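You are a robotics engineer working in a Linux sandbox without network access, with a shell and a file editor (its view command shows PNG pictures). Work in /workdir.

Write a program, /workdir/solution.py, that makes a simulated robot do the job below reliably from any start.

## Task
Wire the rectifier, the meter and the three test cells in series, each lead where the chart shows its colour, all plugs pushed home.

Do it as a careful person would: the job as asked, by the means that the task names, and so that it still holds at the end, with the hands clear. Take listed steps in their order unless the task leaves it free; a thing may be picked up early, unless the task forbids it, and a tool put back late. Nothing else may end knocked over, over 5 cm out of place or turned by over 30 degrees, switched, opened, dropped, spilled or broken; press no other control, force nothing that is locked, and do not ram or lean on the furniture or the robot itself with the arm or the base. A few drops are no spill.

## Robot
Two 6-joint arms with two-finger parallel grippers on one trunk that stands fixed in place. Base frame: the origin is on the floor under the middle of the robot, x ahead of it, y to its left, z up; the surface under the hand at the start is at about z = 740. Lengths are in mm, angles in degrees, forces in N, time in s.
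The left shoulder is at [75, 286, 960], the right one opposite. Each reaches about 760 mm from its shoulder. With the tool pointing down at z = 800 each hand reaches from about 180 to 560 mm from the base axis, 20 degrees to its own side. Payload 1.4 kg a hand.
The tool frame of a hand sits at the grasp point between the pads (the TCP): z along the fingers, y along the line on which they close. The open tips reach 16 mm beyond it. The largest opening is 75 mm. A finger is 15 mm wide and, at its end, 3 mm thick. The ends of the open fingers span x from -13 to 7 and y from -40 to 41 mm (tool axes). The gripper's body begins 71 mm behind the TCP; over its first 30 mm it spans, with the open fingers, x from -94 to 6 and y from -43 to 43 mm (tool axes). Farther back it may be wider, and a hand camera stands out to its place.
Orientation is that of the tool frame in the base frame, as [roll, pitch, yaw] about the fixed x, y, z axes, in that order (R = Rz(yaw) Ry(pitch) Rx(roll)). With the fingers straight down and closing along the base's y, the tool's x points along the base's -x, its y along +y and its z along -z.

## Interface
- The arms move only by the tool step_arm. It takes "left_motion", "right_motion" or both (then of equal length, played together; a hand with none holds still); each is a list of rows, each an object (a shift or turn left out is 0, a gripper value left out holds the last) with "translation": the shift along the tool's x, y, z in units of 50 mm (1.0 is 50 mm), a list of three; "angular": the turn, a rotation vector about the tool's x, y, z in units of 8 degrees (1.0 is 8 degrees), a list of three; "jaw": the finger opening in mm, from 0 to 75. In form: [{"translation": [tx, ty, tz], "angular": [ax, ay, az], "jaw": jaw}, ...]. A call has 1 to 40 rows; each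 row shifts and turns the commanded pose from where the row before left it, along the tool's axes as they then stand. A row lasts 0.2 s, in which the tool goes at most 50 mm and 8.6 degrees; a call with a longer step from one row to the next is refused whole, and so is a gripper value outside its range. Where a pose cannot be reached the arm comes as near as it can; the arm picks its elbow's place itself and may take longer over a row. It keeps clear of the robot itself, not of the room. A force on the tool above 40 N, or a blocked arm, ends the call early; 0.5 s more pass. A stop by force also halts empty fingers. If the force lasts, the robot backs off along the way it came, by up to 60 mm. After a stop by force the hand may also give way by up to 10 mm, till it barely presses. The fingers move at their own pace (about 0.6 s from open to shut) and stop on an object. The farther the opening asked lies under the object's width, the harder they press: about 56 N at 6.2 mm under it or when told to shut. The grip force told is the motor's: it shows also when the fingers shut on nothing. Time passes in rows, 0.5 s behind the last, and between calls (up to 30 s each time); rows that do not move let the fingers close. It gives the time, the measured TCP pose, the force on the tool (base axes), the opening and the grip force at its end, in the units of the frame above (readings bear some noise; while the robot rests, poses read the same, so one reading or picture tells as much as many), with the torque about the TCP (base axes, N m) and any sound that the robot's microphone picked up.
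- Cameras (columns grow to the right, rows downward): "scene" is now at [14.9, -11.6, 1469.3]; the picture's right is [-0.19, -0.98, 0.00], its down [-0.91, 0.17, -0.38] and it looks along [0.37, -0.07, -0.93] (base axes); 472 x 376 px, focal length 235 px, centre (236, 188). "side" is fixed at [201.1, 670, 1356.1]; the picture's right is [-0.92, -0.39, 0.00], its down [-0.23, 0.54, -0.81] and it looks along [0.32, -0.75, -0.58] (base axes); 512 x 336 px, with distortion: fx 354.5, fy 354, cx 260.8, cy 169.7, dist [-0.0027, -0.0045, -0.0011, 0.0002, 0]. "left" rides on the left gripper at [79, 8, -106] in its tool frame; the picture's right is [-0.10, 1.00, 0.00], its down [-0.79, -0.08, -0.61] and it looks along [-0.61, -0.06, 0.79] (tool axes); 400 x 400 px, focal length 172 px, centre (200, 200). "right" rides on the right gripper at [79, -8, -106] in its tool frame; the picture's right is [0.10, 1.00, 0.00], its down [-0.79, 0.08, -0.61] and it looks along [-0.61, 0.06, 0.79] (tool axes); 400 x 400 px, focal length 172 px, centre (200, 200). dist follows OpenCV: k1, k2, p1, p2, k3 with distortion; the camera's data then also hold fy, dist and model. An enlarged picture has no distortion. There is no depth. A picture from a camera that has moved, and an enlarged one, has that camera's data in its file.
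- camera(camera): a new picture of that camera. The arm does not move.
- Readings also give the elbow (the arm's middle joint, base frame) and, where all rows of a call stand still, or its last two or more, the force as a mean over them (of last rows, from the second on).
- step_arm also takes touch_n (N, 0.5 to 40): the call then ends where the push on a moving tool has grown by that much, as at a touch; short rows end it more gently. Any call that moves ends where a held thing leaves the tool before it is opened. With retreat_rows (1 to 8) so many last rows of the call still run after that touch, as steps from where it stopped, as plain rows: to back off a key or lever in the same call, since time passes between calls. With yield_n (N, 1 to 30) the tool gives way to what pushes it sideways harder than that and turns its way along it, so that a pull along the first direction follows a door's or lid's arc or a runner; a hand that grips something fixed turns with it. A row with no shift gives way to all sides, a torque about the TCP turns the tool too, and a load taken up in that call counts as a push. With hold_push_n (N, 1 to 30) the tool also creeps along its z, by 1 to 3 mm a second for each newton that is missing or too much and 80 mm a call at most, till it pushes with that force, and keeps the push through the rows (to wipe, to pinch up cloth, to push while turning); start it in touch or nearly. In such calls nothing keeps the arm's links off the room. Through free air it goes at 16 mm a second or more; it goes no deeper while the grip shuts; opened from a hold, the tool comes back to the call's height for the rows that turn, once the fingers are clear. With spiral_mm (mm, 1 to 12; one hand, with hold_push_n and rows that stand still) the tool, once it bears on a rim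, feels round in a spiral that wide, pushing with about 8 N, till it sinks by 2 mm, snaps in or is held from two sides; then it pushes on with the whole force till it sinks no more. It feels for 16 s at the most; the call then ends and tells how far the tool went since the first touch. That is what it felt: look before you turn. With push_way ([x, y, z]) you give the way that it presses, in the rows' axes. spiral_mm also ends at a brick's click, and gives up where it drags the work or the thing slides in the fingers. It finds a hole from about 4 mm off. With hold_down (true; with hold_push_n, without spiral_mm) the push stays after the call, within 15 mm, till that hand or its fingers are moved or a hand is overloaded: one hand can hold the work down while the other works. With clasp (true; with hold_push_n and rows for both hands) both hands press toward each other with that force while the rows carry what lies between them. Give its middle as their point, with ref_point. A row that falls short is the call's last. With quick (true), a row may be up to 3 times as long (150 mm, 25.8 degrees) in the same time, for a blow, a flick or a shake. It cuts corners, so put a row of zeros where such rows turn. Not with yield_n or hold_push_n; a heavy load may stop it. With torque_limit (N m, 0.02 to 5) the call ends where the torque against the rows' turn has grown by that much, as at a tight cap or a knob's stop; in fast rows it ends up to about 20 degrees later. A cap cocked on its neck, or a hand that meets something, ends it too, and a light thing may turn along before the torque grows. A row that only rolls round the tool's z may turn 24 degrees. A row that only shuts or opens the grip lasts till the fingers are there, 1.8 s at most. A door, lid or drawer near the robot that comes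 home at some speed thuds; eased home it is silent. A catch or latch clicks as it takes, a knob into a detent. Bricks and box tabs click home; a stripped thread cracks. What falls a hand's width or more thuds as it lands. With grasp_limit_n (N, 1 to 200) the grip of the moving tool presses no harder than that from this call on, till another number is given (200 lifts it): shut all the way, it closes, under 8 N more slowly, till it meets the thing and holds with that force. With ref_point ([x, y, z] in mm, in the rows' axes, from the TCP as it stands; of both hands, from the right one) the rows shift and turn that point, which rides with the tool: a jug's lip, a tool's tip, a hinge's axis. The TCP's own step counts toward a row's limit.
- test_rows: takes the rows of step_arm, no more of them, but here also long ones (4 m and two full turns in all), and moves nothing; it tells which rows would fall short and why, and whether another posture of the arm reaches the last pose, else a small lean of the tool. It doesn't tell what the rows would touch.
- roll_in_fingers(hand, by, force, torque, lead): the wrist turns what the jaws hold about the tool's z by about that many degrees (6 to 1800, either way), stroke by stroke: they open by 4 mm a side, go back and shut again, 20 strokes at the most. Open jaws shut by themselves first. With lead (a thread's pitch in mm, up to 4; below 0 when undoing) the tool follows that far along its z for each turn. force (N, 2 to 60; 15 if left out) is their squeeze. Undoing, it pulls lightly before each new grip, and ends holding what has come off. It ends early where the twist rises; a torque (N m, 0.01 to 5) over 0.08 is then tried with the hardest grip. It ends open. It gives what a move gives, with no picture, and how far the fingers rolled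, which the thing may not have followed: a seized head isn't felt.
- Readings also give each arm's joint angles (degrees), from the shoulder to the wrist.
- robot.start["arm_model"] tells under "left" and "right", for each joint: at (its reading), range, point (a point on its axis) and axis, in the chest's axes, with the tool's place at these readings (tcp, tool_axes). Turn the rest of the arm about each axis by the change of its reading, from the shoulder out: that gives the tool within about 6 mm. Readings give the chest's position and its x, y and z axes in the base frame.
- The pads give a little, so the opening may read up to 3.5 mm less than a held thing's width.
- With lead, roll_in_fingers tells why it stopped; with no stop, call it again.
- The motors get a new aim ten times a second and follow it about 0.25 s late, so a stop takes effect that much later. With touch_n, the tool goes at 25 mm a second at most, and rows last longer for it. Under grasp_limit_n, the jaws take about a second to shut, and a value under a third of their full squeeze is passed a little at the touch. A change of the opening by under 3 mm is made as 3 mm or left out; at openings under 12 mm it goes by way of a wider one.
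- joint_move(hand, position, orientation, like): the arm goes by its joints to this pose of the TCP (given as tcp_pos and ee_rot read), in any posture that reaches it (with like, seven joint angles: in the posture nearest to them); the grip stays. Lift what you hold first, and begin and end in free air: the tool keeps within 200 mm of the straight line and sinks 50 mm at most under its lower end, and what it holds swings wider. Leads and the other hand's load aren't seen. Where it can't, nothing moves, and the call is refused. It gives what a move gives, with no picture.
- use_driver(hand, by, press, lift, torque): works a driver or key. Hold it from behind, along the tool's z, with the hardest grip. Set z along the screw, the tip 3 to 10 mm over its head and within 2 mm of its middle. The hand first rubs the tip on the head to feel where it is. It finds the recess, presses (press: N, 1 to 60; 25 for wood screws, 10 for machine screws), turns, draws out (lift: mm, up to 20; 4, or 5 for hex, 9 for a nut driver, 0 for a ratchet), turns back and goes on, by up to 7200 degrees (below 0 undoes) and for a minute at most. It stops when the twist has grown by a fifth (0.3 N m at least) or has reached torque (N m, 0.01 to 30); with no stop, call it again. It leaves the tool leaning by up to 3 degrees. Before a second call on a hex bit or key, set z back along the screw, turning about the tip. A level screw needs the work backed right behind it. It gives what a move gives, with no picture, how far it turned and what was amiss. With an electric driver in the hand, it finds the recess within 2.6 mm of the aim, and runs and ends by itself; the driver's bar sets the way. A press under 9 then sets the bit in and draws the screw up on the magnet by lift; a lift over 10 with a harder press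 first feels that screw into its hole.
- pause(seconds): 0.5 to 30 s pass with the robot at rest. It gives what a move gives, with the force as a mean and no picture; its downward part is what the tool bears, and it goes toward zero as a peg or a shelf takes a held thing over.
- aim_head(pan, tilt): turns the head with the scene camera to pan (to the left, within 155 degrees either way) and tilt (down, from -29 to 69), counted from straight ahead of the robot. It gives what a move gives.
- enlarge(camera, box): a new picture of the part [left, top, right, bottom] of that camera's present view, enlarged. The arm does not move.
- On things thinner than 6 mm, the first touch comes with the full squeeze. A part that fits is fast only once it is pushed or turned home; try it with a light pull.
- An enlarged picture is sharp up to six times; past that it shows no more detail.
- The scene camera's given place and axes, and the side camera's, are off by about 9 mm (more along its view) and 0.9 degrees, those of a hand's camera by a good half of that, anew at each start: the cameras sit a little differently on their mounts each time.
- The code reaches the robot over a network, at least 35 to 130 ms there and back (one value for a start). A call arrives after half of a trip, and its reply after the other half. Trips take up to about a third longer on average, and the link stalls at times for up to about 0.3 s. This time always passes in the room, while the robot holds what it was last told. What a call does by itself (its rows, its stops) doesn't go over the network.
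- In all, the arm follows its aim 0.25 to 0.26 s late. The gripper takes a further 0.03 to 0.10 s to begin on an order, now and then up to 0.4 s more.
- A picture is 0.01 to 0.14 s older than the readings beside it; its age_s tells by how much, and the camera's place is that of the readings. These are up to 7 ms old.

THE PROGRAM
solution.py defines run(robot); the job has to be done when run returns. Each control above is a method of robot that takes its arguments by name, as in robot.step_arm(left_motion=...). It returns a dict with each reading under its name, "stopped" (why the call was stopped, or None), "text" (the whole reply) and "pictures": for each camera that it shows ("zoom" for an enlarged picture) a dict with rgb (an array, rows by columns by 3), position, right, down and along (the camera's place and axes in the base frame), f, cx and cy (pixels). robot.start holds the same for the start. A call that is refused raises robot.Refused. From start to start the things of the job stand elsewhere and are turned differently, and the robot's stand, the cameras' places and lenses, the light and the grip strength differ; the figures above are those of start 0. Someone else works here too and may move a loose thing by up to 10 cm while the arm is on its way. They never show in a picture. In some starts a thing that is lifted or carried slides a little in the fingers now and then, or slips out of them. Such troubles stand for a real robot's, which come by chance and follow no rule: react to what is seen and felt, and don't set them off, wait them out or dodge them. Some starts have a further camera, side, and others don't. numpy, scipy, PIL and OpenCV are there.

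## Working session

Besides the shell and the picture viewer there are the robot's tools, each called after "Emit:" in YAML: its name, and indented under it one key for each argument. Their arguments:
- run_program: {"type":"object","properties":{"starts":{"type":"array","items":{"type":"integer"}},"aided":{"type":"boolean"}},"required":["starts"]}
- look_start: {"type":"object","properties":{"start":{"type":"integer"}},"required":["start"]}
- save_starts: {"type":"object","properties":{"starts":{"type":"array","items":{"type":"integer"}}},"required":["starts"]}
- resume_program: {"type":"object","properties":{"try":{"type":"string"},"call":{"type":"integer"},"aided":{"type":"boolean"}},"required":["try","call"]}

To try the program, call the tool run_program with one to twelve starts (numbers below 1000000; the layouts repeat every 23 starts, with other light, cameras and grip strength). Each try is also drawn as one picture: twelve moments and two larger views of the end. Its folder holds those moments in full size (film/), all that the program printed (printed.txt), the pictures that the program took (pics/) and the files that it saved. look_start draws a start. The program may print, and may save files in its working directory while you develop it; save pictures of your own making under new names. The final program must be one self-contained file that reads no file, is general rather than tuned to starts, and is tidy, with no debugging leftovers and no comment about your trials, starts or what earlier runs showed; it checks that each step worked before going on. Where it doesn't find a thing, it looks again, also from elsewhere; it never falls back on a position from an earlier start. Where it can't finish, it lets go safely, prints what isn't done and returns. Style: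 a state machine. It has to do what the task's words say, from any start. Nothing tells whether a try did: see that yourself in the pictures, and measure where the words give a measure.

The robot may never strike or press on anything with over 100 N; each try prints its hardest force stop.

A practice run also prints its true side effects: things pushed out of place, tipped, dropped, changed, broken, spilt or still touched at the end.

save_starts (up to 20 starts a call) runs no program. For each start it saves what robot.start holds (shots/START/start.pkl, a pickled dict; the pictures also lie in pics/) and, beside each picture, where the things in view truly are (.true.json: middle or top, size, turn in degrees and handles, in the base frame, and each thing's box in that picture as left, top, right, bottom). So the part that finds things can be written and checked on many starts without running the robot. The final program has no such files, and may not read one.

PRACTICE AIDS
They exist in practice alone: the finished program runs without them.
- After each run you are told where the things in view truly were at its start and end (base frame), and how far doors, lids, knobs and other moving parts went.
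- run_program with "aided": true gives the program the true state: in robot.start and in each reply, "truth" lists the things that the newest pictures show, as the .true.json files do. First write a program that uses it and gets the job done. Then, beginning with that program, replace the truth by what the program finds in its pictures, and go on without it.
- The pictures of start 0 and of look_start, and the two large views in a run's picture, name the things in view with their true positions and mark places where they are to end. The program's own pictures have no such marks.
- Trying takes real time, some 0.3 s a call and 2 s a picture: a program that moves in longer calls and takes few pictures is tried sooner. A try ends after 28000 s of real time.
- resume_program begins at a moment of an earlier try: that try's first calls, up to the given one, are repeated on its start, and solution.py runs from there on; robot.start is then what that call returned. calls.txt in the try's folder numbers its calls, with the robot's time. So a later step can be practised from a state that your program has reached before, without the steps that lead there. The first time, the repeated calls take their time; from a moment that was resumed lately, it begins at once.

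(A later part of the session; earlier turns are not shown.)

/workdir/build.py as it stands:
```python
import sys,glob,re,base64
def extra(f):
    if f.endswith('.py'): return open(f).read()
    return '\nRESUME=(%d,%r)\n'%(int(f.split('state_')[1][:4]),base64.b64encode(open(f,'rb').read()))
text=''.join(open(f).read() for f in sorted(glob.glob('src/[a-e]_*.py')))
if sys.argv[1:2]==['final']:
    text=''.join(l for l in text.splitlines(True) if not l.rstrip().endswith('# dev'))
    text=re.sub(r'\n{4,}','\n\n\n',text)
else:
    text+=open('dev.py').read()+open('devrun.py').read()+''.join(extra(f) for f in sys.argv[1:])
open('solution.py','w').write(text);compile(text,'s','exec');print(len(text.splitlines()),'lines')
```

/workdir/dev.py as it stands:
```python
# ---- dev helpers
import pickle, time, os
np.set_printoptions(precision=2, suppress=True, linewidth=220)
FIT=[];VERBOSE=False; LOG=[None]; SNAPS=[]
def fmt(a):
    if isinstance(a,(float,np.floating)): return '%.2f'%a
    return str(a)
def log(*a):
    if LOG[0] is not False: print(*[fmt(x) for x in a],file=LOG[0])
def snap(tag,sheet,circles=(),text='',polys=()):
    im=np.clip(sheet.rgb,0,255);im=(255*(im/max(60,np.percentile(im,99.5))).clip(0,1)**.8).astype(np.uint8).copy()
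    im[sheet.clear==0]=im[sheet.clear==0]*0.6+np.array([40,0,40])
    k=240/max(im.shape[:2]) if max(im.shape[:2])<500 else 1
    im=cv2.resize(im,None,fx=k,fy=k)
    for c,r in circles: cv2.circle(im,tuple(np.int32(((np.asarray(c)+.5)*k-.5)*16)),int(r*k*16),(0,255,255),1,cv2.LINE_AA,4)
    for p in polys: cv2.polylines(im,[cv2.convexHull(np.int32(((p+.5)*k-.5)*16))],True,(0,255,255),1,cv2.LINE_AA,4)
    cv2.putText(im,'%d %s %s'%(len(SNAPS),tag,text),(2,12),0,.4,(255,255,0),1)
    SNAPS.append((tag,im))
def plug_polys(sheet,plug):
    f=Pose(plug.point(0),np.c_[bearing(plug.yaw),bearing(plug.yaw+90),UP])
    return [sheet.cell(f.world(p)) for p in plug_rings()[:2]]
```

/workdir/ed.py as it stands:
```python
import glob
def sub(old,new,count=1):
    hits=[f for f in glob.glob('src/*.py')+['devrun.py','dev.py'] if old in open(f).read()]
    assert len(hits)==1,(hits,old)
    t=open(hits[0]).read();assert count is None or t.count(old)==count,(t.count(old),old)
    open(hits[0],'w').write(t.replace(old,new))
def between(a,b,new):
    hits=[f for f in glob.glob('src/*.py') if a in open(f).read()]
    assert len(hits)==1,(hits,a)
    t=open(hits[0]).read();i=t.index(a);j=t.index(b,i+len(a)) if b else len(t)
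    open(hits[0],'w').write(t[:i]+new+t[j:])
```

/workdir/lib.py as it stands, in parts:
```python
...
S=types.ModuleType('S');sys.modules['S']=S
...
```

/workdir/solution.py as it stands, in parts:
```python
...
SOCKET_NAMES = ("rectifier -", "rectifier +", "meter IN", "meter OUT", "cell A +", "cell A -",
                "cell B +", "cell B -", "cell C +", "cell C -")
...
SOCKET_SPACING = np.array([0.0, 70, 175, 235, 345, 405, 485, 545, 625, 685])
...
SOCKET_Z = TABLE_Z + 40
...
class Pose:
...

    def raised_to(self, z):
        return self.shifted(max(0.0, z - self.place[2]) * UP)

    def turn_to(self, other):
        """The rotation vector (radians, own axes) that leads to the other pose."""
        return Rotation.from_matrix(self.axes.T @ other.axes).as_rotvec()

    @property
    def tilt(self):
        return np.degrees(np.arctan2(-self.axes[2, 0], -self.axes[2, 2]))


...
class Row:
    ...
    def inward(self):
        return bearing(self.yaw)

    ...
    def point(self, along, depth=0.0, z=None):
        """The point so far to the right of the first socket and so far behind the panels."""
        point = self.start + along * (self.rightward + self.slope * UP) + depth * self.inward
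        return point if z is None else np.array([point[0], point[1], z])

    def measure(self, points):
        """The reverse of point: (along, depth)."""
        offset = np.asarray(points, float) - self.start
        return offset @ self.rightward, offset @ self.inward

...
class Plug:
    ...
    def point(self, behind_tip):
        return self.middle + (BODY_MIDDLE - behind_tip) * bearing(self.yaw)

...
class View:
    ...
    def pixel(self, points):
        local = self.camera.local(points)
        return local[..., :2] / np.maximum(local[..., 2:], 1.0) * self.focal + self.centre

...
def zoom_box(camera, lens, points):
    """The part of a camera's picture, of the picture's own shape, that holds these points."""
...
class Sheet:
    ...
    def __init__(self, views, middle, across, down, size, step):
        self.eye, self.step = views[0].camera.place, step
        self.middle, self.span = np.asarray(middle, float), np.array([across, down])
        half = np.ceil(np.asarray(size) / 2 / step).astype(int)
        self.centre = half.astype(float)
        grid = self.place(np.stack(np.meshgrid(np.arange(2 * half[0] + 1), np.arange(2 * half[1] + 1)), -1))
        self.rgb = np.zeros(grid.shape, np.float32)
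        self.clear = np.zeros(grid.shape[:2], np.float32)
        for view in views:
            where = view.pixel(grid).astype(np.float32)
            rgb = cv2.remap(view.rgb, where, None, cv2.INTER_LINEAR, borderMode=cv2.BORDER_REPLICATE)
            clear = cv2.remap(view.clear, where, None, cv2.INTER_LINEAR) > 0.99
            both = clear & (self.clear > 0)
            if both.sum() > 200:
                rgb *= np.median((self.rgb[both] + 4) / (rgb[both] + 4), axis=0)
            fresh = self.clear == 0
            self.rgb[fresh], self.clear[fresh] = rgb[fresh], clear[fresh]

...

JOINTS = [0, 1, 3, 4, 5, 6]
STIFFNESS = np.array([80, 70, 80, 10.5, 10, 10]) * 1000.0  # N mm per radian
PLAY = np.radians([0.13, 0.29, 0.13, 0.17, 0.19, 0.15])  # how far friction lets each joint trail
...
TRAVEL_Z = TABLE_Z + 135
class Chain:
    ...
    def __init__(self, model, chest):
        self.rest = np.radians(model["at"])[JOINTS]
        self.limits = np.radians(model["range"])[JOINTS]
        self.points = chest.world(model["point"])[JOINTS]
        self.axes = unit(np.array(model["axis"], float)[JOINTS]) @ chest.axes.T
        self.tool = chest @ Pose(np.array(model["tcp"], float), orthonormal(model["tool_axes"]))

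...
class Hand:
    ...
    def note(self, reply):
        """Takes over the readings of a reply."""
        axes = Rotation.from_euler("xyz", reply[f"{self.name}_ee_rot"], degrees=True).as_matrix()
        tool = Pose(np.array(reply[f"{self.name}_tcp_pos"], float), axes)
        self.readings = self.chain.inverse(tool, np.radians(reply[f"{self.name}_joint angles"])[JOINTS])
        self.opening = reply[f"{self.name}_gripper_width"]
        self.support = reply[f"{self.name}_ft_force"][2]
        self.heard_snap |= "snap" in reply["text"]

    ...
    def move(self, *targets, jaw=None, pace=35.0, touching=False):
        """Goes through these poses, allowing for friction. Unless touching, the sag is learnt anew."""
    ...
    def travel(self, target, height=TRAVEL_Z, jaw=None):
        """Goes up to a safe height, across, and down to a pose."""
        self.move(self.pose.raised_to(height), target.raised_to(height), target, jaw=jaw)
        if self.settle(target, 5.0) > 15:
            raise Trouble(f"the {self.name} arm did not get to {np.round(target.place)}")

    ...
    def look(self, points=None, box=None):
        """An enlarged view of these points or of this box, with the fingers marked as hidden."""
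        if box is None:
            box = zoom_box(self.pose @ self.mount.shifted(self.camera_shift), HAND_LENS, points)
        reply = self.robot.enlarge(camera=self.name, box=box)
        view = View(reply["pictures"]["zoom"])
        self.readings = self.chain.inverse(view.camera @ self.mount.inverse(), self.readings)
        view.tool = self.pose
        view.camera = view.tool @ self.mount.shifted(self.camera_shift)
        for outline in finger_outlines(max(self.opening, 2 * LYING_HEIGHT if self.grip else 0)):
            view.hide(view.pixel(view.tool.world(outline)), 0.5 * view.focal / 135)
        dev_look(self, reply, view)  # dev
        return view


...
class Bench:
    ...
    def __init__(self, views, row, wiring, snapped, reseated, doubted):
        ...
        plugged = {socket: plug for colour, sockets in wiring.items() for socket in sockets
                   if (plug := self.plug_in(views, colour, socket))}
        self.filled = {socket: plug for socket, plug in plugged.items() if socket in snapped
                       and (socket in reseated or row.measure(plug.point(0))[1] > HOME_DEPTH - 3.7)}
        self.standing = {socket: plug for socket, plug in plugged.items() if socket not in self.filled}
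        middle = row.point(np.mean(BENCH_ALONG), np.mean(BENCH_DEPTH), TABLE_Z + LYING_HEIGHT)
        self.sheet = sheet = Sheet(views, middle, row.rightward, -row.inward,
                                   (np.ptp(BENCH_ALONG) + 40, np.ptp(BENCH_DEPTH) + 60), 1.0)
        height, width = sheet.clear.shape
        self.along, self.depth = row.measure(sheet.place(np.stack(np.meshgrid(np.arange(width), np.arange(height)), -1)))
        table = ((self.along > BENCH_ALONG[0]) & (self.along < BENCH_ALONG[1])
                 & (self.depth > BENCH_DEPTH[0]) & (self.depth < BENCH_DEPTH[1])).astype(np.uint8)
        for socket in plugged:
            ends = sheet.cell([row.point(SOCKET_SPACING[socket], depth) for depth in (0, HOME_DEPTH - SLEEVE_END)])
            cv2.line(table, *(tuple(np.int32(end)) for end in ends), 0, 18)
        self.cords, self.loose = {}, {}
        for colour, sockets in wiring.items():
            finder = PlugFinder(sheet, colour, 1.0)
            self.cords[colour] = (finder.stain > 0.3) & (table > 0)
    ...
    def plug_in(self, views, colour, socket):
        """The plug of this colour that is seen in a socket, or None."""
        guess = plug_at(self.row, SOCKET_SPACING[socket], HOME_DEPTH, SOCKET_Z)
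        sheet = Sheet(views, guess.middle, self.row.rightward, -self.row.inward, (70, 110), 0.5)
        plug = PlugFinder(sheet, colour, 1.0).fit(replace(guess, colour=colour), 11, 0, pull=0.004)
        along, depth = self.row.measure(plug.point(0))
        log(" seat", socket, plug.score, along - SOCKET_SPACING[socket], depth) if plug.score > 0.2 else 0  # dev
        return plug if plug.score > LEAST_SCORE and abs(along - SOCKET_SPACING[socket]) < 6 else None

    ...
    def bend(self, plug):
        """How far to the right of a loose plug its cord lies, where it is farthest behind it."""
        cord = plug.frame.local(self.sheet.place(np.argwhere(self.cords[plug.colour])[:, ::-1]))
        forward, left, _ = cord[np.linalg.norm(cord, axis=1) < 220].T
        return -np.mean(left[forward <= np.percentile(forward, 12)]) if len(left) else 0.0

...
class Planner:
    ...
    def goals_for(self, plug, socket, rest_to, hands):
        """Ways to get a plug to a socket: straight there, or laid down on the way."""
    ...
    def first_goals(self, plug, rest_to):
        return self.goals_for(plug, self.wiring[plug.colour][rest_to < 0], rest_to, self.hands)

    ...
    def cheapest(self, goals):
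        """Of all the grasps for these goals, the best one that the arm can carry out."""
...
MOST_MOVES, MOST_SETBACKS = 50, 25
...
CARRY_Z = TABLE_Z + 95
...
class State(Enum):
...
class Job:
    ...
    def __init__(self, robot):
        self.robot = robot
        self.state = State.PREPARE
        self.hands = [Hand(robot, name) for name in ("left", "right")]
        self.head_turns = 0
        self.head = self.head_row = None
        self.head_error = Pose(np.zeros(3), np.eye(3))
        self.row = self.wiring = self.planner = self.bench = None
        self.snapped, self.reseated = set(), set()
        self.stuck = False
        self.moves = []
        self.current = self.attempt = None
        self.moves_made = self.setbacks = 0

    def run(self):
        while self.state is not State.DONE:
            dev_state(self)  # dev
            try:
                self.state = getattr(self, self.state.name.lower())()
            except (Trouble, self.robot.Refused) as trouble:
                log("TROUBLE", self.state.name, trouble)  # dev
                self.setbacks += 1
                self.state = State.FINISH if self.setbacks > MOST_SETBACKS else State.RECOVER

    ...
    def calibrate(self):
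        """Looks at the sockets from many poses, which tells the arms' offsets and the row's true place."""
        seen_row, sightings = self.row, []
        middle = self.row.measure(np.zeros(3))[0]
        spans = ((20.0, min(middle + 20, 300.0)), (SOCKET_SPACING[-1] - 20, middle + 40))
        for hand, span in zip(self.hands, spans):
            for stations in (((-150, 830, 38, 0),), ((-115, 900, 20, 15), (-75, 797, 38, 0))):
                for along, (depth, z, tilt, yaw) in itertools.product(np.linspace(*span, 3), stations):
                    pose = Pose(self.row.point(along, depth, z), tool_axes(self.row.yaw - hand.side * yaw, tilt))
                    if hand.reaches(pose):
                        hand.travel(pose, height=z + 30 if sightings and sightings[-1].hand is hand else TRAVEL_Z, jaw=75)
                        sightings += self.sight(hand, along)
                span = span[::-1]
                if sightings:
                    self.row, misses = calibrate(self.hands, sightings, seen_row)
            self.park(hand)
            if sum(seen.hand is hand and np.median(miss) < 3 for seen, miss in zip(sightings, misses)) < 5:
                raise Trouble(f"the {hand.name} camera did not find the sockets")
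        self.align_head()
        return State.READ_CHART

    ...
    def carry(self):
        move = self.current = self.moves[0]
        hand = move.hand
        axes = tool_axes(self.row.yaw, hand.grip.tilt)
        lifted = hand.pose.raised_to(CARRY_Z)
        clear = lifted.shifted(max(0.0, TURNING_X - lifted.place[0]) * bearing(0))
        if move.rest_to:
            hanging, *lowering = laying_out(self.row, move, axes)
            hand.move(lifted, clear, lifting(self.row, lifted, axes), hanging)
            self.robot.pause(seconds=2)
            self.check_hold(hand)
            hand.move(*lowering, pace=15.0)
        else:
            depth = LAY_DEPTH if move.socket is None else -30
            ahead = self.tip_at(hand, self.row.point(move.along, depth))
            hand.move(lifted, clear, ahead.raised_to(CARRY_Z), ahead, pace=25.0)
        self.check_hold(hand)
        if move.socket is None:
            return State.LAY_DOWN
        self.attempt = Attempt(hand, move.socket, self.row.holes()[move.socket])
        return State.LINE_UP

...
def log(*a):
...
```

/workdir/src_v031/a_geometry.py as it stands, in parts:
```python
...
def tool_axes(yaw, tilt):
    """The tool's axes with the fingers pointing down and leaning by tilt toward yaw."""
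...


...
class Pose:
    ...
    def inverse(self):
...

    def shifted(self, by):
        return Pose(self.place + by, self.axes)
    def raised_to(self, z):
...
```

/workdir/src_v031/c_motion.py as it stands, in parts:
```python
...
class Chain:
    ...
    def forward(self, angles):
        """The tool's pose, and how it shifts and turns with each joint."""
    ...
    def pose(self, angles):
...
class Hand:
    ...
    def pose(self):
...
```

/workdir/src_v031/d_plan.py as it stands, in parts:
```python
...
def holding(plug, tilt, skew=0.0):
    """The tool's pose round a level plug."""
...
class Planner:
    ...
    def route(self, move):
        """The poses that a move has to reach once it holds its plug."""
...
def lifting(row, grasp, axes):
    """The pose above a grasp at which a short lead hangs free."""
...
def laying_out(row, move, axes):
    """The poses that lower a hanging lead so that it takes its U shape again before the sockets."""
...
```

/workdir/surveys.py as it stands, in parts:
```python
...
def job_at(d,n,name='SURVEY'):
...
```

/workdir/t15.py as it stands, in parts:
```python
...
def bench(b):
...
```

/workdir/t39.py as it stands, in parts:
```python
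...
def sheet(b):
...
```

```bash
cd /workdir && cat surveys.py lib.py | head -70; grep -E "^(plan|TROUBLE|bench)" runs/031_start90/log.txt | cut -c1-220 | tail -16; ls runs/031_start90/state_054*
```

```text
from lib import *
import re,io,zlib,json,os
def pic(f):
    j=json.load(open(f));j['rgb']=cv2.imread(f[:-4]+'png')[...,::-1];return j
def job_at(d,n,name='SURVEY'):
    u=S.U(io.BytesIO(zlib.decompress(open('%s/state_%04d_%s.pkl'%(d,n,name),'rb').read())));u.robot=None;return u.load()
def surveys(d):
    L=open(d+'/log.txt').read()
    calls=[int(l.split()[0]) for l in open(d+'/calls.txt') if l.rstrip().endswith('enlarge')]
    files=sorted(glob.glob(d+'/pics/*_zoom.json'),key=lambda f:int(f.split('/')[-1].split('_')[0]));assert len(files)==len(calls),(len(files),len(calls))
    F=dict(zip(calls,files))
    for a,b in re.findall(r'== SURVEY call (\d+)[^=]*== PLAN call (\d+)',L):
        a,b=int(a),int(b);job=job_at(d,a)
        vs=[S.View(pic(F[n])) for n in range(b-2,b+1)]
        for v in vs: v.camera=v.camera@job.head_error
        yield a,job,vs
import pickle,glob,sys,numpy as np,cv2,types
S=types.ModuleType('S');sys.modules['S']=S
exec(compile(open('solution.py').read(),'solution.py','exec'),S.__dict__)
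S.snap=S._snap;S.LOG[0]=False
def mkview(d):
    v=S.View.__new__(S.View);v.rgb=d['rgb'].astype(np.float32);v.clear=d['clear'].astype(np.float32)
    v.camera=S.Pose(*d['camera']);v.tool=S.Pose(*d['tool']);v.focal=d['focal'];v.centre=d['centre'];return v
def views(pattern):
    for f in sorted(glob.glob(pattern+'/dump.pkl')):
        for r in pickle.load(open(f,'rb'))[0]:
            if r[0]=='view': yield f.split('/')[1],r[1],r[2],mkview(r[3]),S.Grip(*r[4]),r[5]
plan left red [206. -68.] -20 -> 70.00 1 rest 1 0.00 cost 27.18 tilt 38.00 skew 0 jaw 30.00
bench unseen set() standing [] ('red', [166, -81], -30, 0.81) ('yellow', [-142, -97], -3, 0.77) ('yellow', [-70, -110], 0, np.float32(0.65))
plan left red [166. -81.] -30 -> 175.00 2 rest 0 0 cost 2.56 tilt 38.00 skew 0 jaw 30.00
bench unseen set() standing [] ('yellow', [-142, -97], -4, 0.77) ('yellow', [-70, -110], 0, np.float32(0.65))
plan left yellow [ -70. -110.] 0 -> 225.05 None rest -1 0.00 cost 43.60 tilt 42.00 skew 0 jaw 30.00
TROUBLE CARRY the left arm cannot reach [ 516.    7. 1070.]
bench unseen set() standing [] ('yellow', [-142, -97], -3, 0.77) ('yellow', [-71, -110], 2, np.float32(0.67))
plan left yellow [-142.  -97.] -3 -> 103.05 None rest 1 0.00 cost 44.12 tilt 38.00 skew 0 jaw 30.00
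TROUBLE CARRY the left arm cannot reach [ 516.   35. 1070.]
bench unseen set() standing [] ('yellow', [-141, -97], -4, 0.78) ('yellow', [-71, -110], 2, np.float32(0.67))
plan left yellow [-141.  -97.] -4 -> 143.05 None rest 1 20.00 cost 53.48 tilt 42.00 skew 12 jaw 30.00
bench unseen set() standing [] ('yellow', [224, -130], -12, 0.82) ('yellow', [142, -95], -15, 0.8)
plan right yellow [ 224. -130.] -12 -> 345.00 4 rest -1 0.00 cost 7.60 tilt 38.00 skew 0 jaw 30.00
bench unseen set() standing [] ('yellow', [244, -82], 26, 0.82)
plan right yellow [244. -82.] 26 -> 235.00 3 rest 0 0 cost 0.00 tilt 38.00 skew 0 jaw 30.00
bench unseen set() standing []
runs/031_start90/state_0544_CARRY.pkl
runs/031_start90/state_0544_RECOVER.pkl
runs/031_start90/state_0548_SURVEY.pkl
```

```bash
cd /workdir && cat > t41.py <<'EOF'
from surveys import *
job=job_at('runs/031_start90',544,'CARRY');m=job.moves[0];h=m.hand
print(np.degrees(h.chain.limits).T, np.degrees(h.offsets))
for tilt in (m.tilt,h.grip.tilt):
    axes=S.tool_axes(job.row.yaw,tilt)
    lifted=h.pose.raised_to(S.CARRY_Z)
    poses=[lifted,S.lifting(job.row,lifted,axes),*S.laying_out(job.row,m,axes)]
    a=h.angles
    for p in poses:
        r=h.chain.inverse(p.shifted(-h.base_shift),h.chain.rest)
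        b=h.chain.inverse(p.shifted(-h.base_shift),a) if a is not None else None
        print(p.place,None if r is None else np.degrees(r),None if b is None else np.degrees(b), None if r is None else np.linalg.svd(h.chain.forward(r)[1]*np.array([1,1,1,300,300,300])[:,None])[1][-1])
        a=b if b is not None else r
EOF
python3 t41.py
```

```text
[[-148.  -88.    2.  -88.    2. -118.]
 [ 173.  118.  175.   88.  178.  118.]] [-0.39  1.02  0.75  0.44 -1.72 -1.22]
[420.85 256.14 835.  ] [  9.76   8.4  143.17 -13.01  96.76   7.26] [  9.76   8.4  143.17 -13.01  96.76   7.26] 110.2690440071354
[ 435.44  256.18 1070.  ] [ 9.17 -5.68 98.87 45.19 96.23  6.96] [ 9.17 -5.68 98.87 45.19 96.23  6.96] 101.6714764956399
[ 516.13    7.44 1070.  ] [ 38.73  50.71  17.36  76.91 114.85  30.94] [ 38.73  50.71  17.36  76.91 114.85  30.94] 5.063008425267762
[ 516.13    7.44 1000.  ] [ 38.73  37.09  58.99  48.9  114.85  30.94] [ 38.73  37.09  58.99  48.9  114.85  30.94] 57.73137365242219
[426.26 -39.81 802.  ] [ 50.91  42.41  96.38  11.71 121.38  42.62] [ 50.91  42.41  96.38  11.71 121.38  42.62] 89.00901425914766
[420.85 256.14 835.  ] [  9.76   8.4  143.17 -13.01  96.76   7.26] [  9.76   8.4  143.17 -13.01  96.76   7.26] 110.2690440071354
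[ 435.44  256.18 1070.  ] [ 9.16 -5.59 98.73 45.35 96.21  6.97] [ 9.16 -5.59 98.73 45.35 96.21  6.97] 101.5819575968637
[ 516.13    7.44 1070.  ] None None None
[ 516.13    7.44 1000.  ] [ 38.71  37.2   58.76  49.11 114.78  30.96] None 57.49074152750234
[426.26 -39.81 802.  ] [ 50.88  42.43  96.28  11.87 121.29  42.64] [ 50.88  42.43  96.28  11.87 121.29  42.64] 88.98163131674683
```

```bash
cd /workdir && cat > t42.py <<'EOF'
from surveys import *
R=[]
for f in sorted(glob.glob('runs/03[1]_*/state_*_PICK.pkl')+glob.glob('runs/028_*/state_*_PICK.pkl')):
    job=job_at(f.rsplit('/',1)[0],int(f.split('state_')[1][:4]),'PICK')
    for m in job.moves:
        h=m.hand;g=S.holding(m.plug,m.tilt,m.skew)
        for k,p in enumerate([g,g.raised_to(S.TRAVEL_Z+10),*job.planner.route(m)]):
            r=h.chain.inverse(p.shifted(-h.base_shift),h.chain.rest)
            if r is None: continue
            R.append((np.linalg.svd(h.chain.forward(r)[1]*np.array([1,1,1,300,300,300])[:,None])[1][-1],f[5:-9],k,h.name,np.round(p.place),np.round(np.degrees(r))))
R.sort(key=lambda x:x[0])
for r in R[:14]: print('%.1f'%r[0],*r[1:])
print(len(R))
EOF
python3 t42.py
```

```text
4.3 028_start67/state_0678 3 left [ 518.   35. 1070.] [ 35.  50.  17.  80. 111.  29.]
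5.1 031_start90/state_0534 3 left [ 516.    7. 1070.] [ 39.  51.  17.  77. 115.  31.]
5.5 028_start74/state_0283 3 left [ 428.  -64. 1070.] [ 52.  50.  18.  83. 122.  44.]
6.0 031_start90/state_0553 3 left [ 516.   35. 1070.] [ 35.  49.  18.  80. 111.  29.]
9.7 031_start94/state_0402 3 left [ 518.    3. 1070.] [ 39.  49.  21.  75. 115.  31.]
14.8 031_start87/state_0405 3 left [ 467.    3. 1070.] [ 40.  46.  24.  79. 113.  33.]
14.9 028_start70/state_0591 3 left [ 427.  -47. 1070.] [ 51.  46.  24.  84. 119.  45.]
15.3 031_start93/state_0520 3 left [ 426.  -47. 1070.] [ 51.  46.  25.  84. 119.  45.]
19.1 031_start97/state_0103 3 left [ 427.  -62. 1070.] [ 52.  45.  28.  78. 122.  44.]
19.9 031_start89/state_0102 2 left [ 438.  -62. 1070.] [ 51.  46.  28.  77. 122.  43.]
21.3 028_start75/state_0370 2 left [ 437.  -49. 1070.] [ 50.  44.  29.  77. 121.  42.]
21.6 031_start89/state_0204 3 left [ 518.    6. 1070.] [ 39.  45.  29.  70. 115.  31.]
21.8 028_start73/state_0151 3 right [ 518. -585. 1070.] [-37.  45.  30.  70.  66. -30.]
22.7 031_start96/state_0159 3 right [ 517. -585. 1070.] [-38.  44.  30.  70.  66. -30.]
1512
```

```bash
cd /workdir && cat > p18.py <<'EOF'
from ed import *
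sub('''        self.limits = np.radians(model["range"])[JOINTS]
''','''        self.limits = np.radians(model["range"])[JOINTS]
        self.limits[ELBOW, 0] = np.radians(21)  # the arm is never stretched quite straight
''')
sub('''JOINTS = [0, 1, 3, 4, 5, 6]
''','''JOINTS = [0, 1, 3, 4, 5, 6]  # of the seven readings, those that move
ELBOW = 2
''')
sub('''        axes = tool_axes(self.row.yaw, hand.grip.tilt)
        lifted = hand.pose.raised_to(CARRY_Z)
''','''        lifted = hand.pose.raised_to(CARRY_Z)
''')
sub('''            hanging, *lowering = laying_out(self.row, move, axes)
''','''            axes = tool_axes(self.row.yaw, move.tilt)
            hanging, *lowering = laying_out(self.row, move, axes)
''')
sub('''        self.readings = self.chain.inverse(tool, np.radians(reply[f"{self.name}_joint angles"])[JOINTS])
''','''        self.readings = np.radians(reply[f"{self.name}_joint angles"])[JOINTS]
        self.refine_readings(tool)
''')
sub('''    @property
    def angles(self):
''','''    def refine_readings(self, tool):
        """The tool's pose is told more finely than the joint angles are."""
        angles = self.chain.inverse(tool, self.readings)
        self.readings = self.readings if angles is None else angles

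    @property
    def angles(self):
''')
sub('''        self.readings = self.chain.inverse(view.camera @ self.mount.inverse(), self.readings)
''','''        self.refine_readings(view.camera @ self.mount.inverse())
''')
sub('''        seen_row, sightings = self.row, []
''','''        seen_row, sightings, misses = self.row, [], []
''')
EOF
python3 p18.py && python3 build.py final && grep -nE "log\(|snap\(|DUMP|FIT|dev_|VERBOSE|MOVES\b" solution.py | grep -v "np.log" ; python3 -m pyflakes solution.py 2>&1 | head; awk 'length>120{print FILENAME": "FNR": "length}' solution.py; awk 'length>110' solution.py | wc -l; awk 'length>100' solution.py | wc -l
```

```text
1573 lines
1119:MOST_MOVES, MOST_SETBACKS = 50, 25
1255:        if len(self.bench.filled) == len(SOCKET_NAMES) or self.moves_made >= MOST_MOVES:
python3.13: No module named pyflakes
solution.py: 530: 123
solution.py: 839: 121
solution.py: 980: 122
solution.py: 988: 127
solution.py: 1009: 126
solution.py: 1032: 123
solution.py: 1225: 122
solution.py: 1400: 121
solution.py: 1416: 124
solution.py: 1434: 124
55
138
```

```bash
cd /workdir && awk 'length>120' solution.py; cat > lint.py <<'EOF'
import ast,re,collections,builtins
src=open('solution.py').read();t=ast.parse(src)
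words=collections.Counter(re.findall(r'[A-Za-z_]\w*',re.sub(r'#.*','',src)))
names=set()
for n in ast.walk(t):
    if isinstance(n,(ast.FunctionDef,ast.ClassDef)): names.add(n.name)
    if isinstance(n,ast.Name) and isinstance(n.ctx,ast.Store): names.add(n.id)
    if isinstance(n,ast.Attribute) and isinstance(n.ctx,ast.Store): names.add(n.attr)
    if isinstance(n,ast.alias): names.add((n.asname or n.name))
    if isinstance(n,ast.arg): names.add(n.arg)
print('once:',sorted(n for n in names if words[n]<2))
print('undefined:',sorted({n.id for n in ast.walk(t) if isinstance(n,ast.Name)}-names-set(dir(builtins))))
for f in ast.walk(t):
    if isinstance(f,ast.FunctionDef):
        st={n.id for n in ast.walk(f) if isinstance(n,ast.Name) and isinstance(n.ctx,ast.Store)}|{a.arg for a in f.args.args}
        ld={n.id for n in ast.walk(f) if isinstance(n,ast.Name) and isinstance(n.ctx,ast.Load)}
        if st-ld-{'_','self'}: print(f.name,st-ld)
attrs={n.attr for n in ast.walk(t) if isinstance(n,ast.Attribute) and isinstance(n.ctx,ast.Store)}-{n.attr for n in ast.walk(t) if isinstance(n,ast.Attribute) and isinstance(n.ctx,ast.Load)}
print('attrs never read',attrs)
EOF
python3 lint.py
```

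```text
        rises = sum(cv2.remap(slope, where, None, cv2.INTER_LINEAR) * way[:, None] for slope, way in zip(slopes, inward.T))
        self.along, self.depth = row.measure(sheet.place(np.stack(np.meshgrid(np.arange(width), np.arange(height)), -1)))
            move = self.cheapest(replace(goal, cost=goal.cost + 15 * bool(fresh.get(goal.plug.colour))) for goal in goals)
        move = self.cheapest(goal for plug, rest_to in ends for goal in self.first_goals(plug, rest_to) if goal.socket is None)
        moves = [self.cheapest(self.goals_for(plug, socket, 0, choice)) for plug, socket, choice in zip(ends, sockets, hands)]
        places = [(along, socket, 0), (along, None, 12)] + [(between + side, None, 24) for side in (0, 40, -40) if rest_to]
                        hand.travel(pose, height=z + 30 if sightings and sightings[-1].hand is hand else TRAVEL_Z, jaw=75)
        print("No plug is home in: " + ", ".join(missing) if missing else "All plugs are home, as the chart shows them.")
        reply = self.robot.enlarge(camera="scene", box=zoom_box(self.head.camera @ self.head_error, self.head.lens, points))
        view = hand.look([self.row.point(SOCKET_SPACING[k] + side, 0, SOCKET_Z + side) for k in near for side in (-45, 45)])
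once: ['__matmul__', 'draw_out', 'feel_in', 'finish', 'lay_down', 'let_go', 'line_up', 'pick', 'plan', 'prepare', 'push_home', 'read_chart', 'recover', 'regrip', 'survey', 'take_up']
undefined: []
plug_in {'depth'}
attrs never read set()
```

```bash
cd /workdir && cat > p19.py <<'EOF'
from ed import *
sub('''        rises = sum(cv2.remap(slope, where, None, cv2.INTER_LINEAR) * way[:, None] for slope, way in zip(slopes, inward.T))
''','''        rises = sum(cv2.remap(slope, where, None, cv2.INTER_LINEAR) * way[:, None]
                    for slope, way in zip(slopes, inward.T))
''')
sub('''        height, width = sheet.clear.shape
        self.along, self.depth = row.measure(sheet.place(np.stack(np.meshgrid(np.arange(width), np.arange(height)), -1)))
''','''        self.along, self.depth = row.measure(sheet.places)
''')
sub('''        grid = self.place(np.stack(np.meshgrid(np.arange(2 * half[0] + 1), np.arange(2 * half[1] + 1)), -1))
        self.rgb = np.zeros(grid.shape, np.float32)
        self.clear = np.zeros(grid.shape[:2], np.float32)
        for view in views:
            where = view.pixel(grid).astype(np.float32)
''','''        self.places = self.place(np.stack(np.meshgrid(np.arange(2 * half[0] + 1), np.arange(2 * half[1] + 1)), -1))
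        self.rgb = np.zeros(self.places.shape, np.float32)
        self.clear = np.zeros(self.places.shape[:2], np.float32)
        for view in views:
            where = view.pixel(self.places).astype(np.float32)
''')
sub('''self.sheet.place(np.argwhere(self.cords[plug.colour])[:, ::-1]))''','''self.sheet.places[self.cords[plug.colour]])''')
sub('''            move = self.cheapest(replace(goal, cost=goal.cost + 15 * bool(fresh.get(goal.plug.colour))) for goal in goals)
''','''            move = self.cheapest(replace(goal, cost=goal.cost + 15 * bool(fresh.get(goal.plug.colour)))
                                 for goal in goals)
''')
sub('''        move = self.cheapest(goal for plug, rest_to in ends for goal in self.first_goals(plug, rest_to) if goal.socket is None)
''','''        move = self.cheapest(goal for end in ends for goal in self.first_goals(*end) if goal.socket is None)
''')
sub('''        moves = [self.cheapest(self.goals_for(plug, socket, 0, choice)) for plug, socket, choice in zip(ends, sockets, hands)]
''','''        moves = [self.cheapest(self.goals_for(plug, socket, 0, choice))
                 for plug, socket, choice in zip(ends, sockets, hands)]
''')
sub('''        places = [(along, socket, 0), (along, None, 12)] + [(between + side, None, 24) for side in (0, 40, -40) if rest_to]
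        for place, into, cost in places:
''','''        handovers = [(between + side, None, 24) for side in (0, 40, -40) if rest_to]
        for place, into, cost in [(along, socket, 0), (along, None, 12), *handovers]:
''')
sub('''                        hand.travel(pose, height=z + 30 if sightings and sightings[-1].hand is hand else TRAVEL_Z, jaw=75)
''','''                        on_round = sightings and sightings[-1].hand is hand
                        hand.travel(pose, height=z + 30 if on_round else TRAVEL_Z, jaw=75)
''')
sub('''        print("No plug is home in: " + ", ".join(missing) if missing else "All plugs are home, as the chart shows them.")
''','''        if missing:
            print(f"Not done: no plug is known to be home in {', '.join(missing)}. Last trouble: {self.trouble}.")
        else:
            print("All plugs are home, as the chart shows them.")
''')
sub('''        self.moves_made = self.setbacks = 0
''','''        self.moves_made = self.setbacks = 0
        self.trouble = None
''')
sub('''                self.setbacks += 1
''','''                self.trouble = str(trouble)
                self.setbacks += 1
''')
sub('''        reply = self.robot.enlarge(camera="scene", box=zoom_box(self.head.camera @ self.head_error, self.head.lens, points))
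''','''        box = zoom_box(self.head.camera @ self.head_error, self.head.lens, points)
        reply = self.robot.enlarge(camera="scene", box=box)
''')
sub('''        view = hand.look([self.row.point(SOCKET_SPACING[k] + side, 0, SOCKET_Z + side) for k in near for side in (-45, 45)])
''','''        view = hand.look([self.row.point(SOCKET_SPACING[k] + side, 0, SOCKET_Z + side)
                          for k in near for side in (-45, 45)])
''')
sub('''        along, depth = self.row.measure(plug.point(0))
        log(" seat", socket, plug.score, along - SOCKET_SPACING[socket], depth) if''','''        along = self.row.measure(plug.point(0))[0]
        log(" seat", socket, plug.score, along - SOCKET_SPACING[socket], self.row.measure(plug.point(0))[1]) if''')
sub('''        if len(self.bench.filled) == len(SOCKET_NAMES) or self.moves_made >= MOST_MOVES:
            return State.FINISH
''','''        if len(self.bench.filled) == len(SOCKET_NAMES):
            return State.FINISH
        if self.moves_made >= MOST_MOVES:
            self.trouble = "too many moves were needed"
            return State.FINISH
''')
EOF
python3 p19.py && python3 build.py final && python3 lint.py && awk 'length>120' solution.py; sed -n 1110,1330p solution.py
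```

```text
1586 lines
once: ['__matmul__', 'draw_out', 'feel_in', 'finish', 'lay_down', 'let_go', 'line_up', 'pick', 'plan', 'prepare', 'push_home', 'read_chart', 'recover', 'regrip', 'survey', 'take_up']
undefined: []
attrs never read set()

def laying_out(row, move, axes):
    """The poses that lower a hanging lead so that it takes its U shape again before the sockets."""
    inner = move.along + move.rest_to * 47
    return [Pose(row.point(inner, -25 - 2 * move.short_by, HANG_Z), axes),
            Pose(row.point(inner, -25 - move.short_by, TOUCH_Z), axes),
            Pose(row.point(move.along, -115 - move.short_by / 2, TABLE_Z + 62), axes)]

# ---------------------------------------------------------------------------------- the job

HEAD_AIMS = ((-8, 56), (-8, 50), (0, 60), (-16, 56))
MOST_MOVES, MOST_SETBACKS = 50, 25
PARK_ALONG = 790.0
CARRY_Z = TABLE_Z + 95
TURNING_X = 350.0  # from here on a hand can turn without meeting the trunk
PROBE_FORCES, HOME_FORCES, PULL_FORCES = (3, 6, 10, 10, 10, 7, 4), (21.0, 23.0), (-5, -10, -15, -15, -15, -8)
FIRST_TOUCH = 2.5  # how deep the pin seems to be when it first bears on a socket
STUCK_DEPTH = 10.0  # how deep it is when it sticks
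SEARCH = ((0, 0), (0, 0), (0, 1.8), (0, -1.8), (1.8, 0), (-1.8, 0), (0, 3.2), (0, -3.2))  # (right, up)


class State(Enum):
    PREPARE = auto()
    FIND_ROW = auto()
    CALIBRATE = auto()
    READ_CHART = auto()
    SURVEY = auto()
    PLAN = auto()
    PICK = auto()
    CARRY = auto()
    LINE_UP = auto()
    FEEL_IN = auto()
    PUSH_HOME = auto()
    TAKE_UP = auto()
    REGRIP = auto()
    DRAW_OUT = auto()
    LET_GO = auto()
    LAY_DOWN = auto()
    RECOVER = auto()
    FINISH = auto()
    DONE = auto()


@dataclass
class Attempt:
    """A held plug on its way into a socket."""
    hand: Hand
    socket: int
    hole: np.ndarray
    tries: int = 0
    jams: int = 0
    aim: np.ndarray = None  # where the pin is pushed: the hole, or a little beside it
    touch: np.ndarray = None  # where its tip was when it first bore on the socket


class Job:
    """The state machine. Each state's method does one step, checks it and names the next state."""

    def __init__(self, robot):
        self.robot = robot
        self.state = State.PREPARE
        self.hands = [Hand(robot, name) for name in ("left", "right")]
        self.head_turns = 0
        self.head = self.head_row = None
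        self.head_error = Pose(np.zeros(3), np.eye(3))
        self.row = self.wiring = self.planner = self.bench = None
        self.snapped, self.reseated = set(), set()
        self.stuck = False
        self.moves = []
        self.current = self.attempt = None
        self.moves_made = self.setbacks = 0
        self.trouble = None

    def run(self):
        while self.state is not State.DONE:
            try:
                self.state = getattr(self, self.state.name.lower())()
            except (Trouble, self.robot.Refused) as trouble:
                self.trouble = str(trouble)
                self.setbacks += 1
                self.state = State.FINISH if self.setbacks > MOST_SETBACKS else State.RECOVER

    # ------------------------------------------------------------------------------ states

    def prepare(self):
        """Parks the hands and finds where their cameras sit, by the look of the fingers."""
        for hand in self.hands:
            hand.travel(Pose(np.array([300.0, 300 * hand.side, TABLE_Z + 190]), tool_axes(0, 0)))
            shots = []
            for opening in (60, 20):
                hand.set_jaw(opening)
                shots.append((hand.look(box=[140, 130, 260, 250]), hand.opening))
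            shift = find_camera_shift(shots)
            if shift is None:
                raise Trouble(f"the {hand.name} camera does not show its fingers")
            hand.camera_shift = hand.camera_shift + shift
            self.park(hand)
        return State.FIND_ROW

    def find_row(self):
        """Finds the sockets with the head camera."""
        self.turn_head()
        guess = Row(np.array([520.0, 260.0, SOCKET_Z]), 0.0)
        self.head_row = find_row(self.bench_views(guess, 70), guess)
        if self.head_row is None:
            raise Trouble("the head camera does not show the sockets")
        self.row = Row(self.head_row.point(0, z=SOCKET_Z), self.head_row.yaw)
        return State.CALIBRATE

    def calibrate(self):
        """Looks at the sockets from many poses, which tells the arms' offsets and the row's true place."""
        seen_row, sightings, misses = self.row, [], []
        middle = self.row.measure(np.zeros(3))[0]
        spans = ((20.0, min(middle + 20, 300.0)), (SOCKET_SPACING[-1] - 20, middle + 40))
        for hand, span in zip(self.hands, spans):
            for stations in (((-150, 830, 38, 0),), ((-115, 900, 20, 15), (-75, 797, 38, 0))):
                for along, (depth, z, tilt, yaw) in itertools.product(np.linspace(*span, 3), stations):
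                    pose = Pose(self.row.point(along, depth, z), tool_axes(self.row.yaw - hand.side * yaw, tilt))
                    if hand.reaches(pose):
                        on_round = sightings and sightings[-1].hand is hand
                        hand.travel(pose, height=z + 30 if on_round else TRAVEL_Z, jaw=75)
                        sightings += self.sight(hand, along)
                span = span[::-1]
                if sightings:
                    self.row, misses = calibrate(self.hands, sightings, seen_row)
            self.park(hand)
            if sum(seen.hand is hand and np.median(miss) < 3 for seen, miss in zip(sightings, misses)) < 5:
                raise Trouble(f"the {hand.name} camera did not find the sockets")
        self.align_head()
        return State.READ_CHART

    def read_chart(self):
        corners = [self.row.point(along, 190, TABLE_Z + rise) for along in (0, 2 * ROW_MIDDLE) for rise in (120, 420)]
        self.wiring = read_wiring(self.look_from_head(corners), self.row)
        if self.wiring is None:
            raise Trouble("the chart cannot be read")
        self.planner = Planner(self.hands, self.row, self.wiring)
        return State.SURVEY

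    def survey(self):
        """Looks over the bench with the hands out of the way, and checks the seated plugs."""
        for hand in self.hands:
            self.park(hand)
        self.bench = Bench(self.bench_views(self.row), self.row, self.wiring, self.snapped, self.reseated,
                           [move.plug for move in self.planner.failures])
        self.reseated |= self.snapped & set(self.bench.standing)
        self.snapped -= set(self.bench.standing)
        return State.PLAN

    def plan(self):
        if len(self.bench.filled) == len(SOCKET_NAMES):
            return State.FINISH
        if self.moves_made >= MOST_MOVES:
            self.trouble = "too many moves were needed"
            return State.FINISH
        self.moves = self.planner.choose(self.bench, self.stuck)
        self.stuck = not self.moves
        if self.stuck:
            self.turn_head()
            raise Trouble("no loose plug is both in sight and in reach")
        self.moves_made += 1
        return State.PICK if self.moves[0].source is None else State.TAKE_UP

    def pick(self):
        """Grips the plug of each move. None is lifted till all are held."""
        for move in self.moves:
            self.current = move
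            self.grasp(move)
        return State.CARRY

    def carry(self):
        move = self.current = self.moves[0]
        hand = move.hand
        lifted = hand.pose.raised_to(CARRY_Z)
        clear = lifted.shifted(max(0.0, TURNING_X - lifted.place[0]) * bearing(0))
        if move.rest_to:
            axes = tool_axes(self.row.yaw, move.tilt)
            hanging, *lowering = laying_out(self.row, move, axes)
            hand.move(lifted, clear, lifting(self.row, lifted, axes), hanging)
            self.robot.pause(seconds=2)
            self.check_hold(hand)
            hand.move(*lowering, pace=15.0)
        else:
            depth = LAY_DEPTH if move.socket is None else -30
            ahead = self.tip_at(hand, self.row.point(move.along, depth))
            hand.move(lifted, clear, ahead.raised_to(CARRY_Z), ahead, pace=25.0)
        self.check_hold(hand)
        if move.socket is None:
            return State.LAY_DOWN
        self.attempt = Attempt(hand, move.socket, self.row.holes()[move.socket])
        return State.LINE_UP

    def line_up(self):
        """Measures how the plug sits in the fingers, and brings its pin just before the hole."""
        attempt, hand, inward = self.attempt, self.attempt.hand, self.row.inward
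        if attempt.tries == len(SEARCH):
            raise Trouble(f"the {hand.grip.colour} plug does not go into {SOCKET_NAMES[attempt.socket]}")
        bias = np.array(SEARCH[attempt.tries]) @ [self.row.rightward, UP]
        attempt.tries += 1
        hand.settle(self.tip_at(hand, attempt.hole - 20 * inward - 12 * UP), 2.0, hand.grip.tip)
        self.check_hold(hand)
        view = self.look_at_tip(hand, 34)
        grip, score = fit_grip(view, hand.grip)
        if score < 0.4 or not 30 < grip.tilt < 48:
            raise Trouble(f"the {grip.colour} plug sits badly in the fingers")
        hand.grip = grip
        for reach in (8, 3, 2, 2):
            seen = find_hole(view, grip, attempt.hole, self.row.yaw, SOCKET_DISCS[attempt.socket], reach)
            attempt.hole = attempt.hole if seen is None else seen
            attempt.aim = attempt.hole + bias
            if np.linalg.norm(np.cross(attempt.aim - hand.tip, inward)) < 1.0:
                break
            hand.settle(self.tip_at(hand, attempt.aim - 10 * inward), 0.9, grip.tip)
            view = self.look_at_tip(hand, 20)
        return State.FEEL_IN

    def feel_in(self):
        """Touches the socket and pushes lightly: a pin that has found the hole sinks in."""
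        attempt, hand, inward = self.attempt, self.attempt.hand, self.row.inward
        hand.heard_snap = False
        attempt.touch = attempt.aim
```

```bash
cd /workdir && python3 - <<'EOF'
t=open('build.py').read()
t=t.replace("""    text=re.sub(r'\\n{4,}','\\n\\n\\n',text)
""","""    text=re.sub(r'\\n{4,}','\\n\\n\\n',text)
    text=re.sub(r'\\n+(# -{20})',r'\\n\\n\\n\\1',text)
""")
open('build.py','w').write(t)
EOF
python3 build.py final && python3 lint.py && grep -n -B3 -A1 "^# -----" solution.py && grep -nE "open\(|import |print\(" solution.py && cp solution.py final_a.py && cp -r src src_final_a
```

```text
1589 lines
once: ['__matmul__', 'draw_out', 'feel_in', 'finish', 'lay_down', 'let_go', 'line_up', 'pick', 'plan', 'prepare', 'push_home', 'read_chart', 'recover', 'regrip', 'survey', 'take_up']
undefined: []
attrs never read set()
49-    """A step did not work out."""
50-
51-
52:# ---------------------------------------------------------------------------------- geometry
53-
--
183-            np.vstack([ring(SLEEVE_END, 3.7), ring(SLEEVE_END + 6, 4.6)]))
184-
185-
186:# ---------------------------------------------------------------------------------- pictures
187-
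--
355-    return best
356-
357-
358:# ---------------------------------------------------------------------------------- finding things
359-
--
554-    return sheet.place(cell) if score > 0.03 else None
555-
556-
557:# ---------------------------------------------------------------------------------- the arms
558-
--
795-    return row, [np.linalg.norm(miss, axis=1) for miss in misses(row)]
796-
797-
798:# ---------------------------------------------------------------------------------- planning
799-
--
1118-            Pose(row.point(move.along, -115 - move.short_by / 2, TABLE_Z + 62), axes)]
1119-
1120-
1121:# ---------------------------------------------------------------------------------- the job
1122-
7:import itertools
8:from contextlib import suppress
9:from dataclasses import dataclass, replace
10:from enum import Enum, auto
12:import cv2
13:import numpy as np
14:from scipy.optimize import least_squares, linear_sum_assignment
15:from scipy.spatial import ConvexHull
16:from scipy.spatial.transform import Rotation
1412:            print(f"Not done: no plug is known to be home in {', '.join(missing)}. Last trouble: {self.trouble}.")
1414:            print("All plugs are home, as the chart shows them.")
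```

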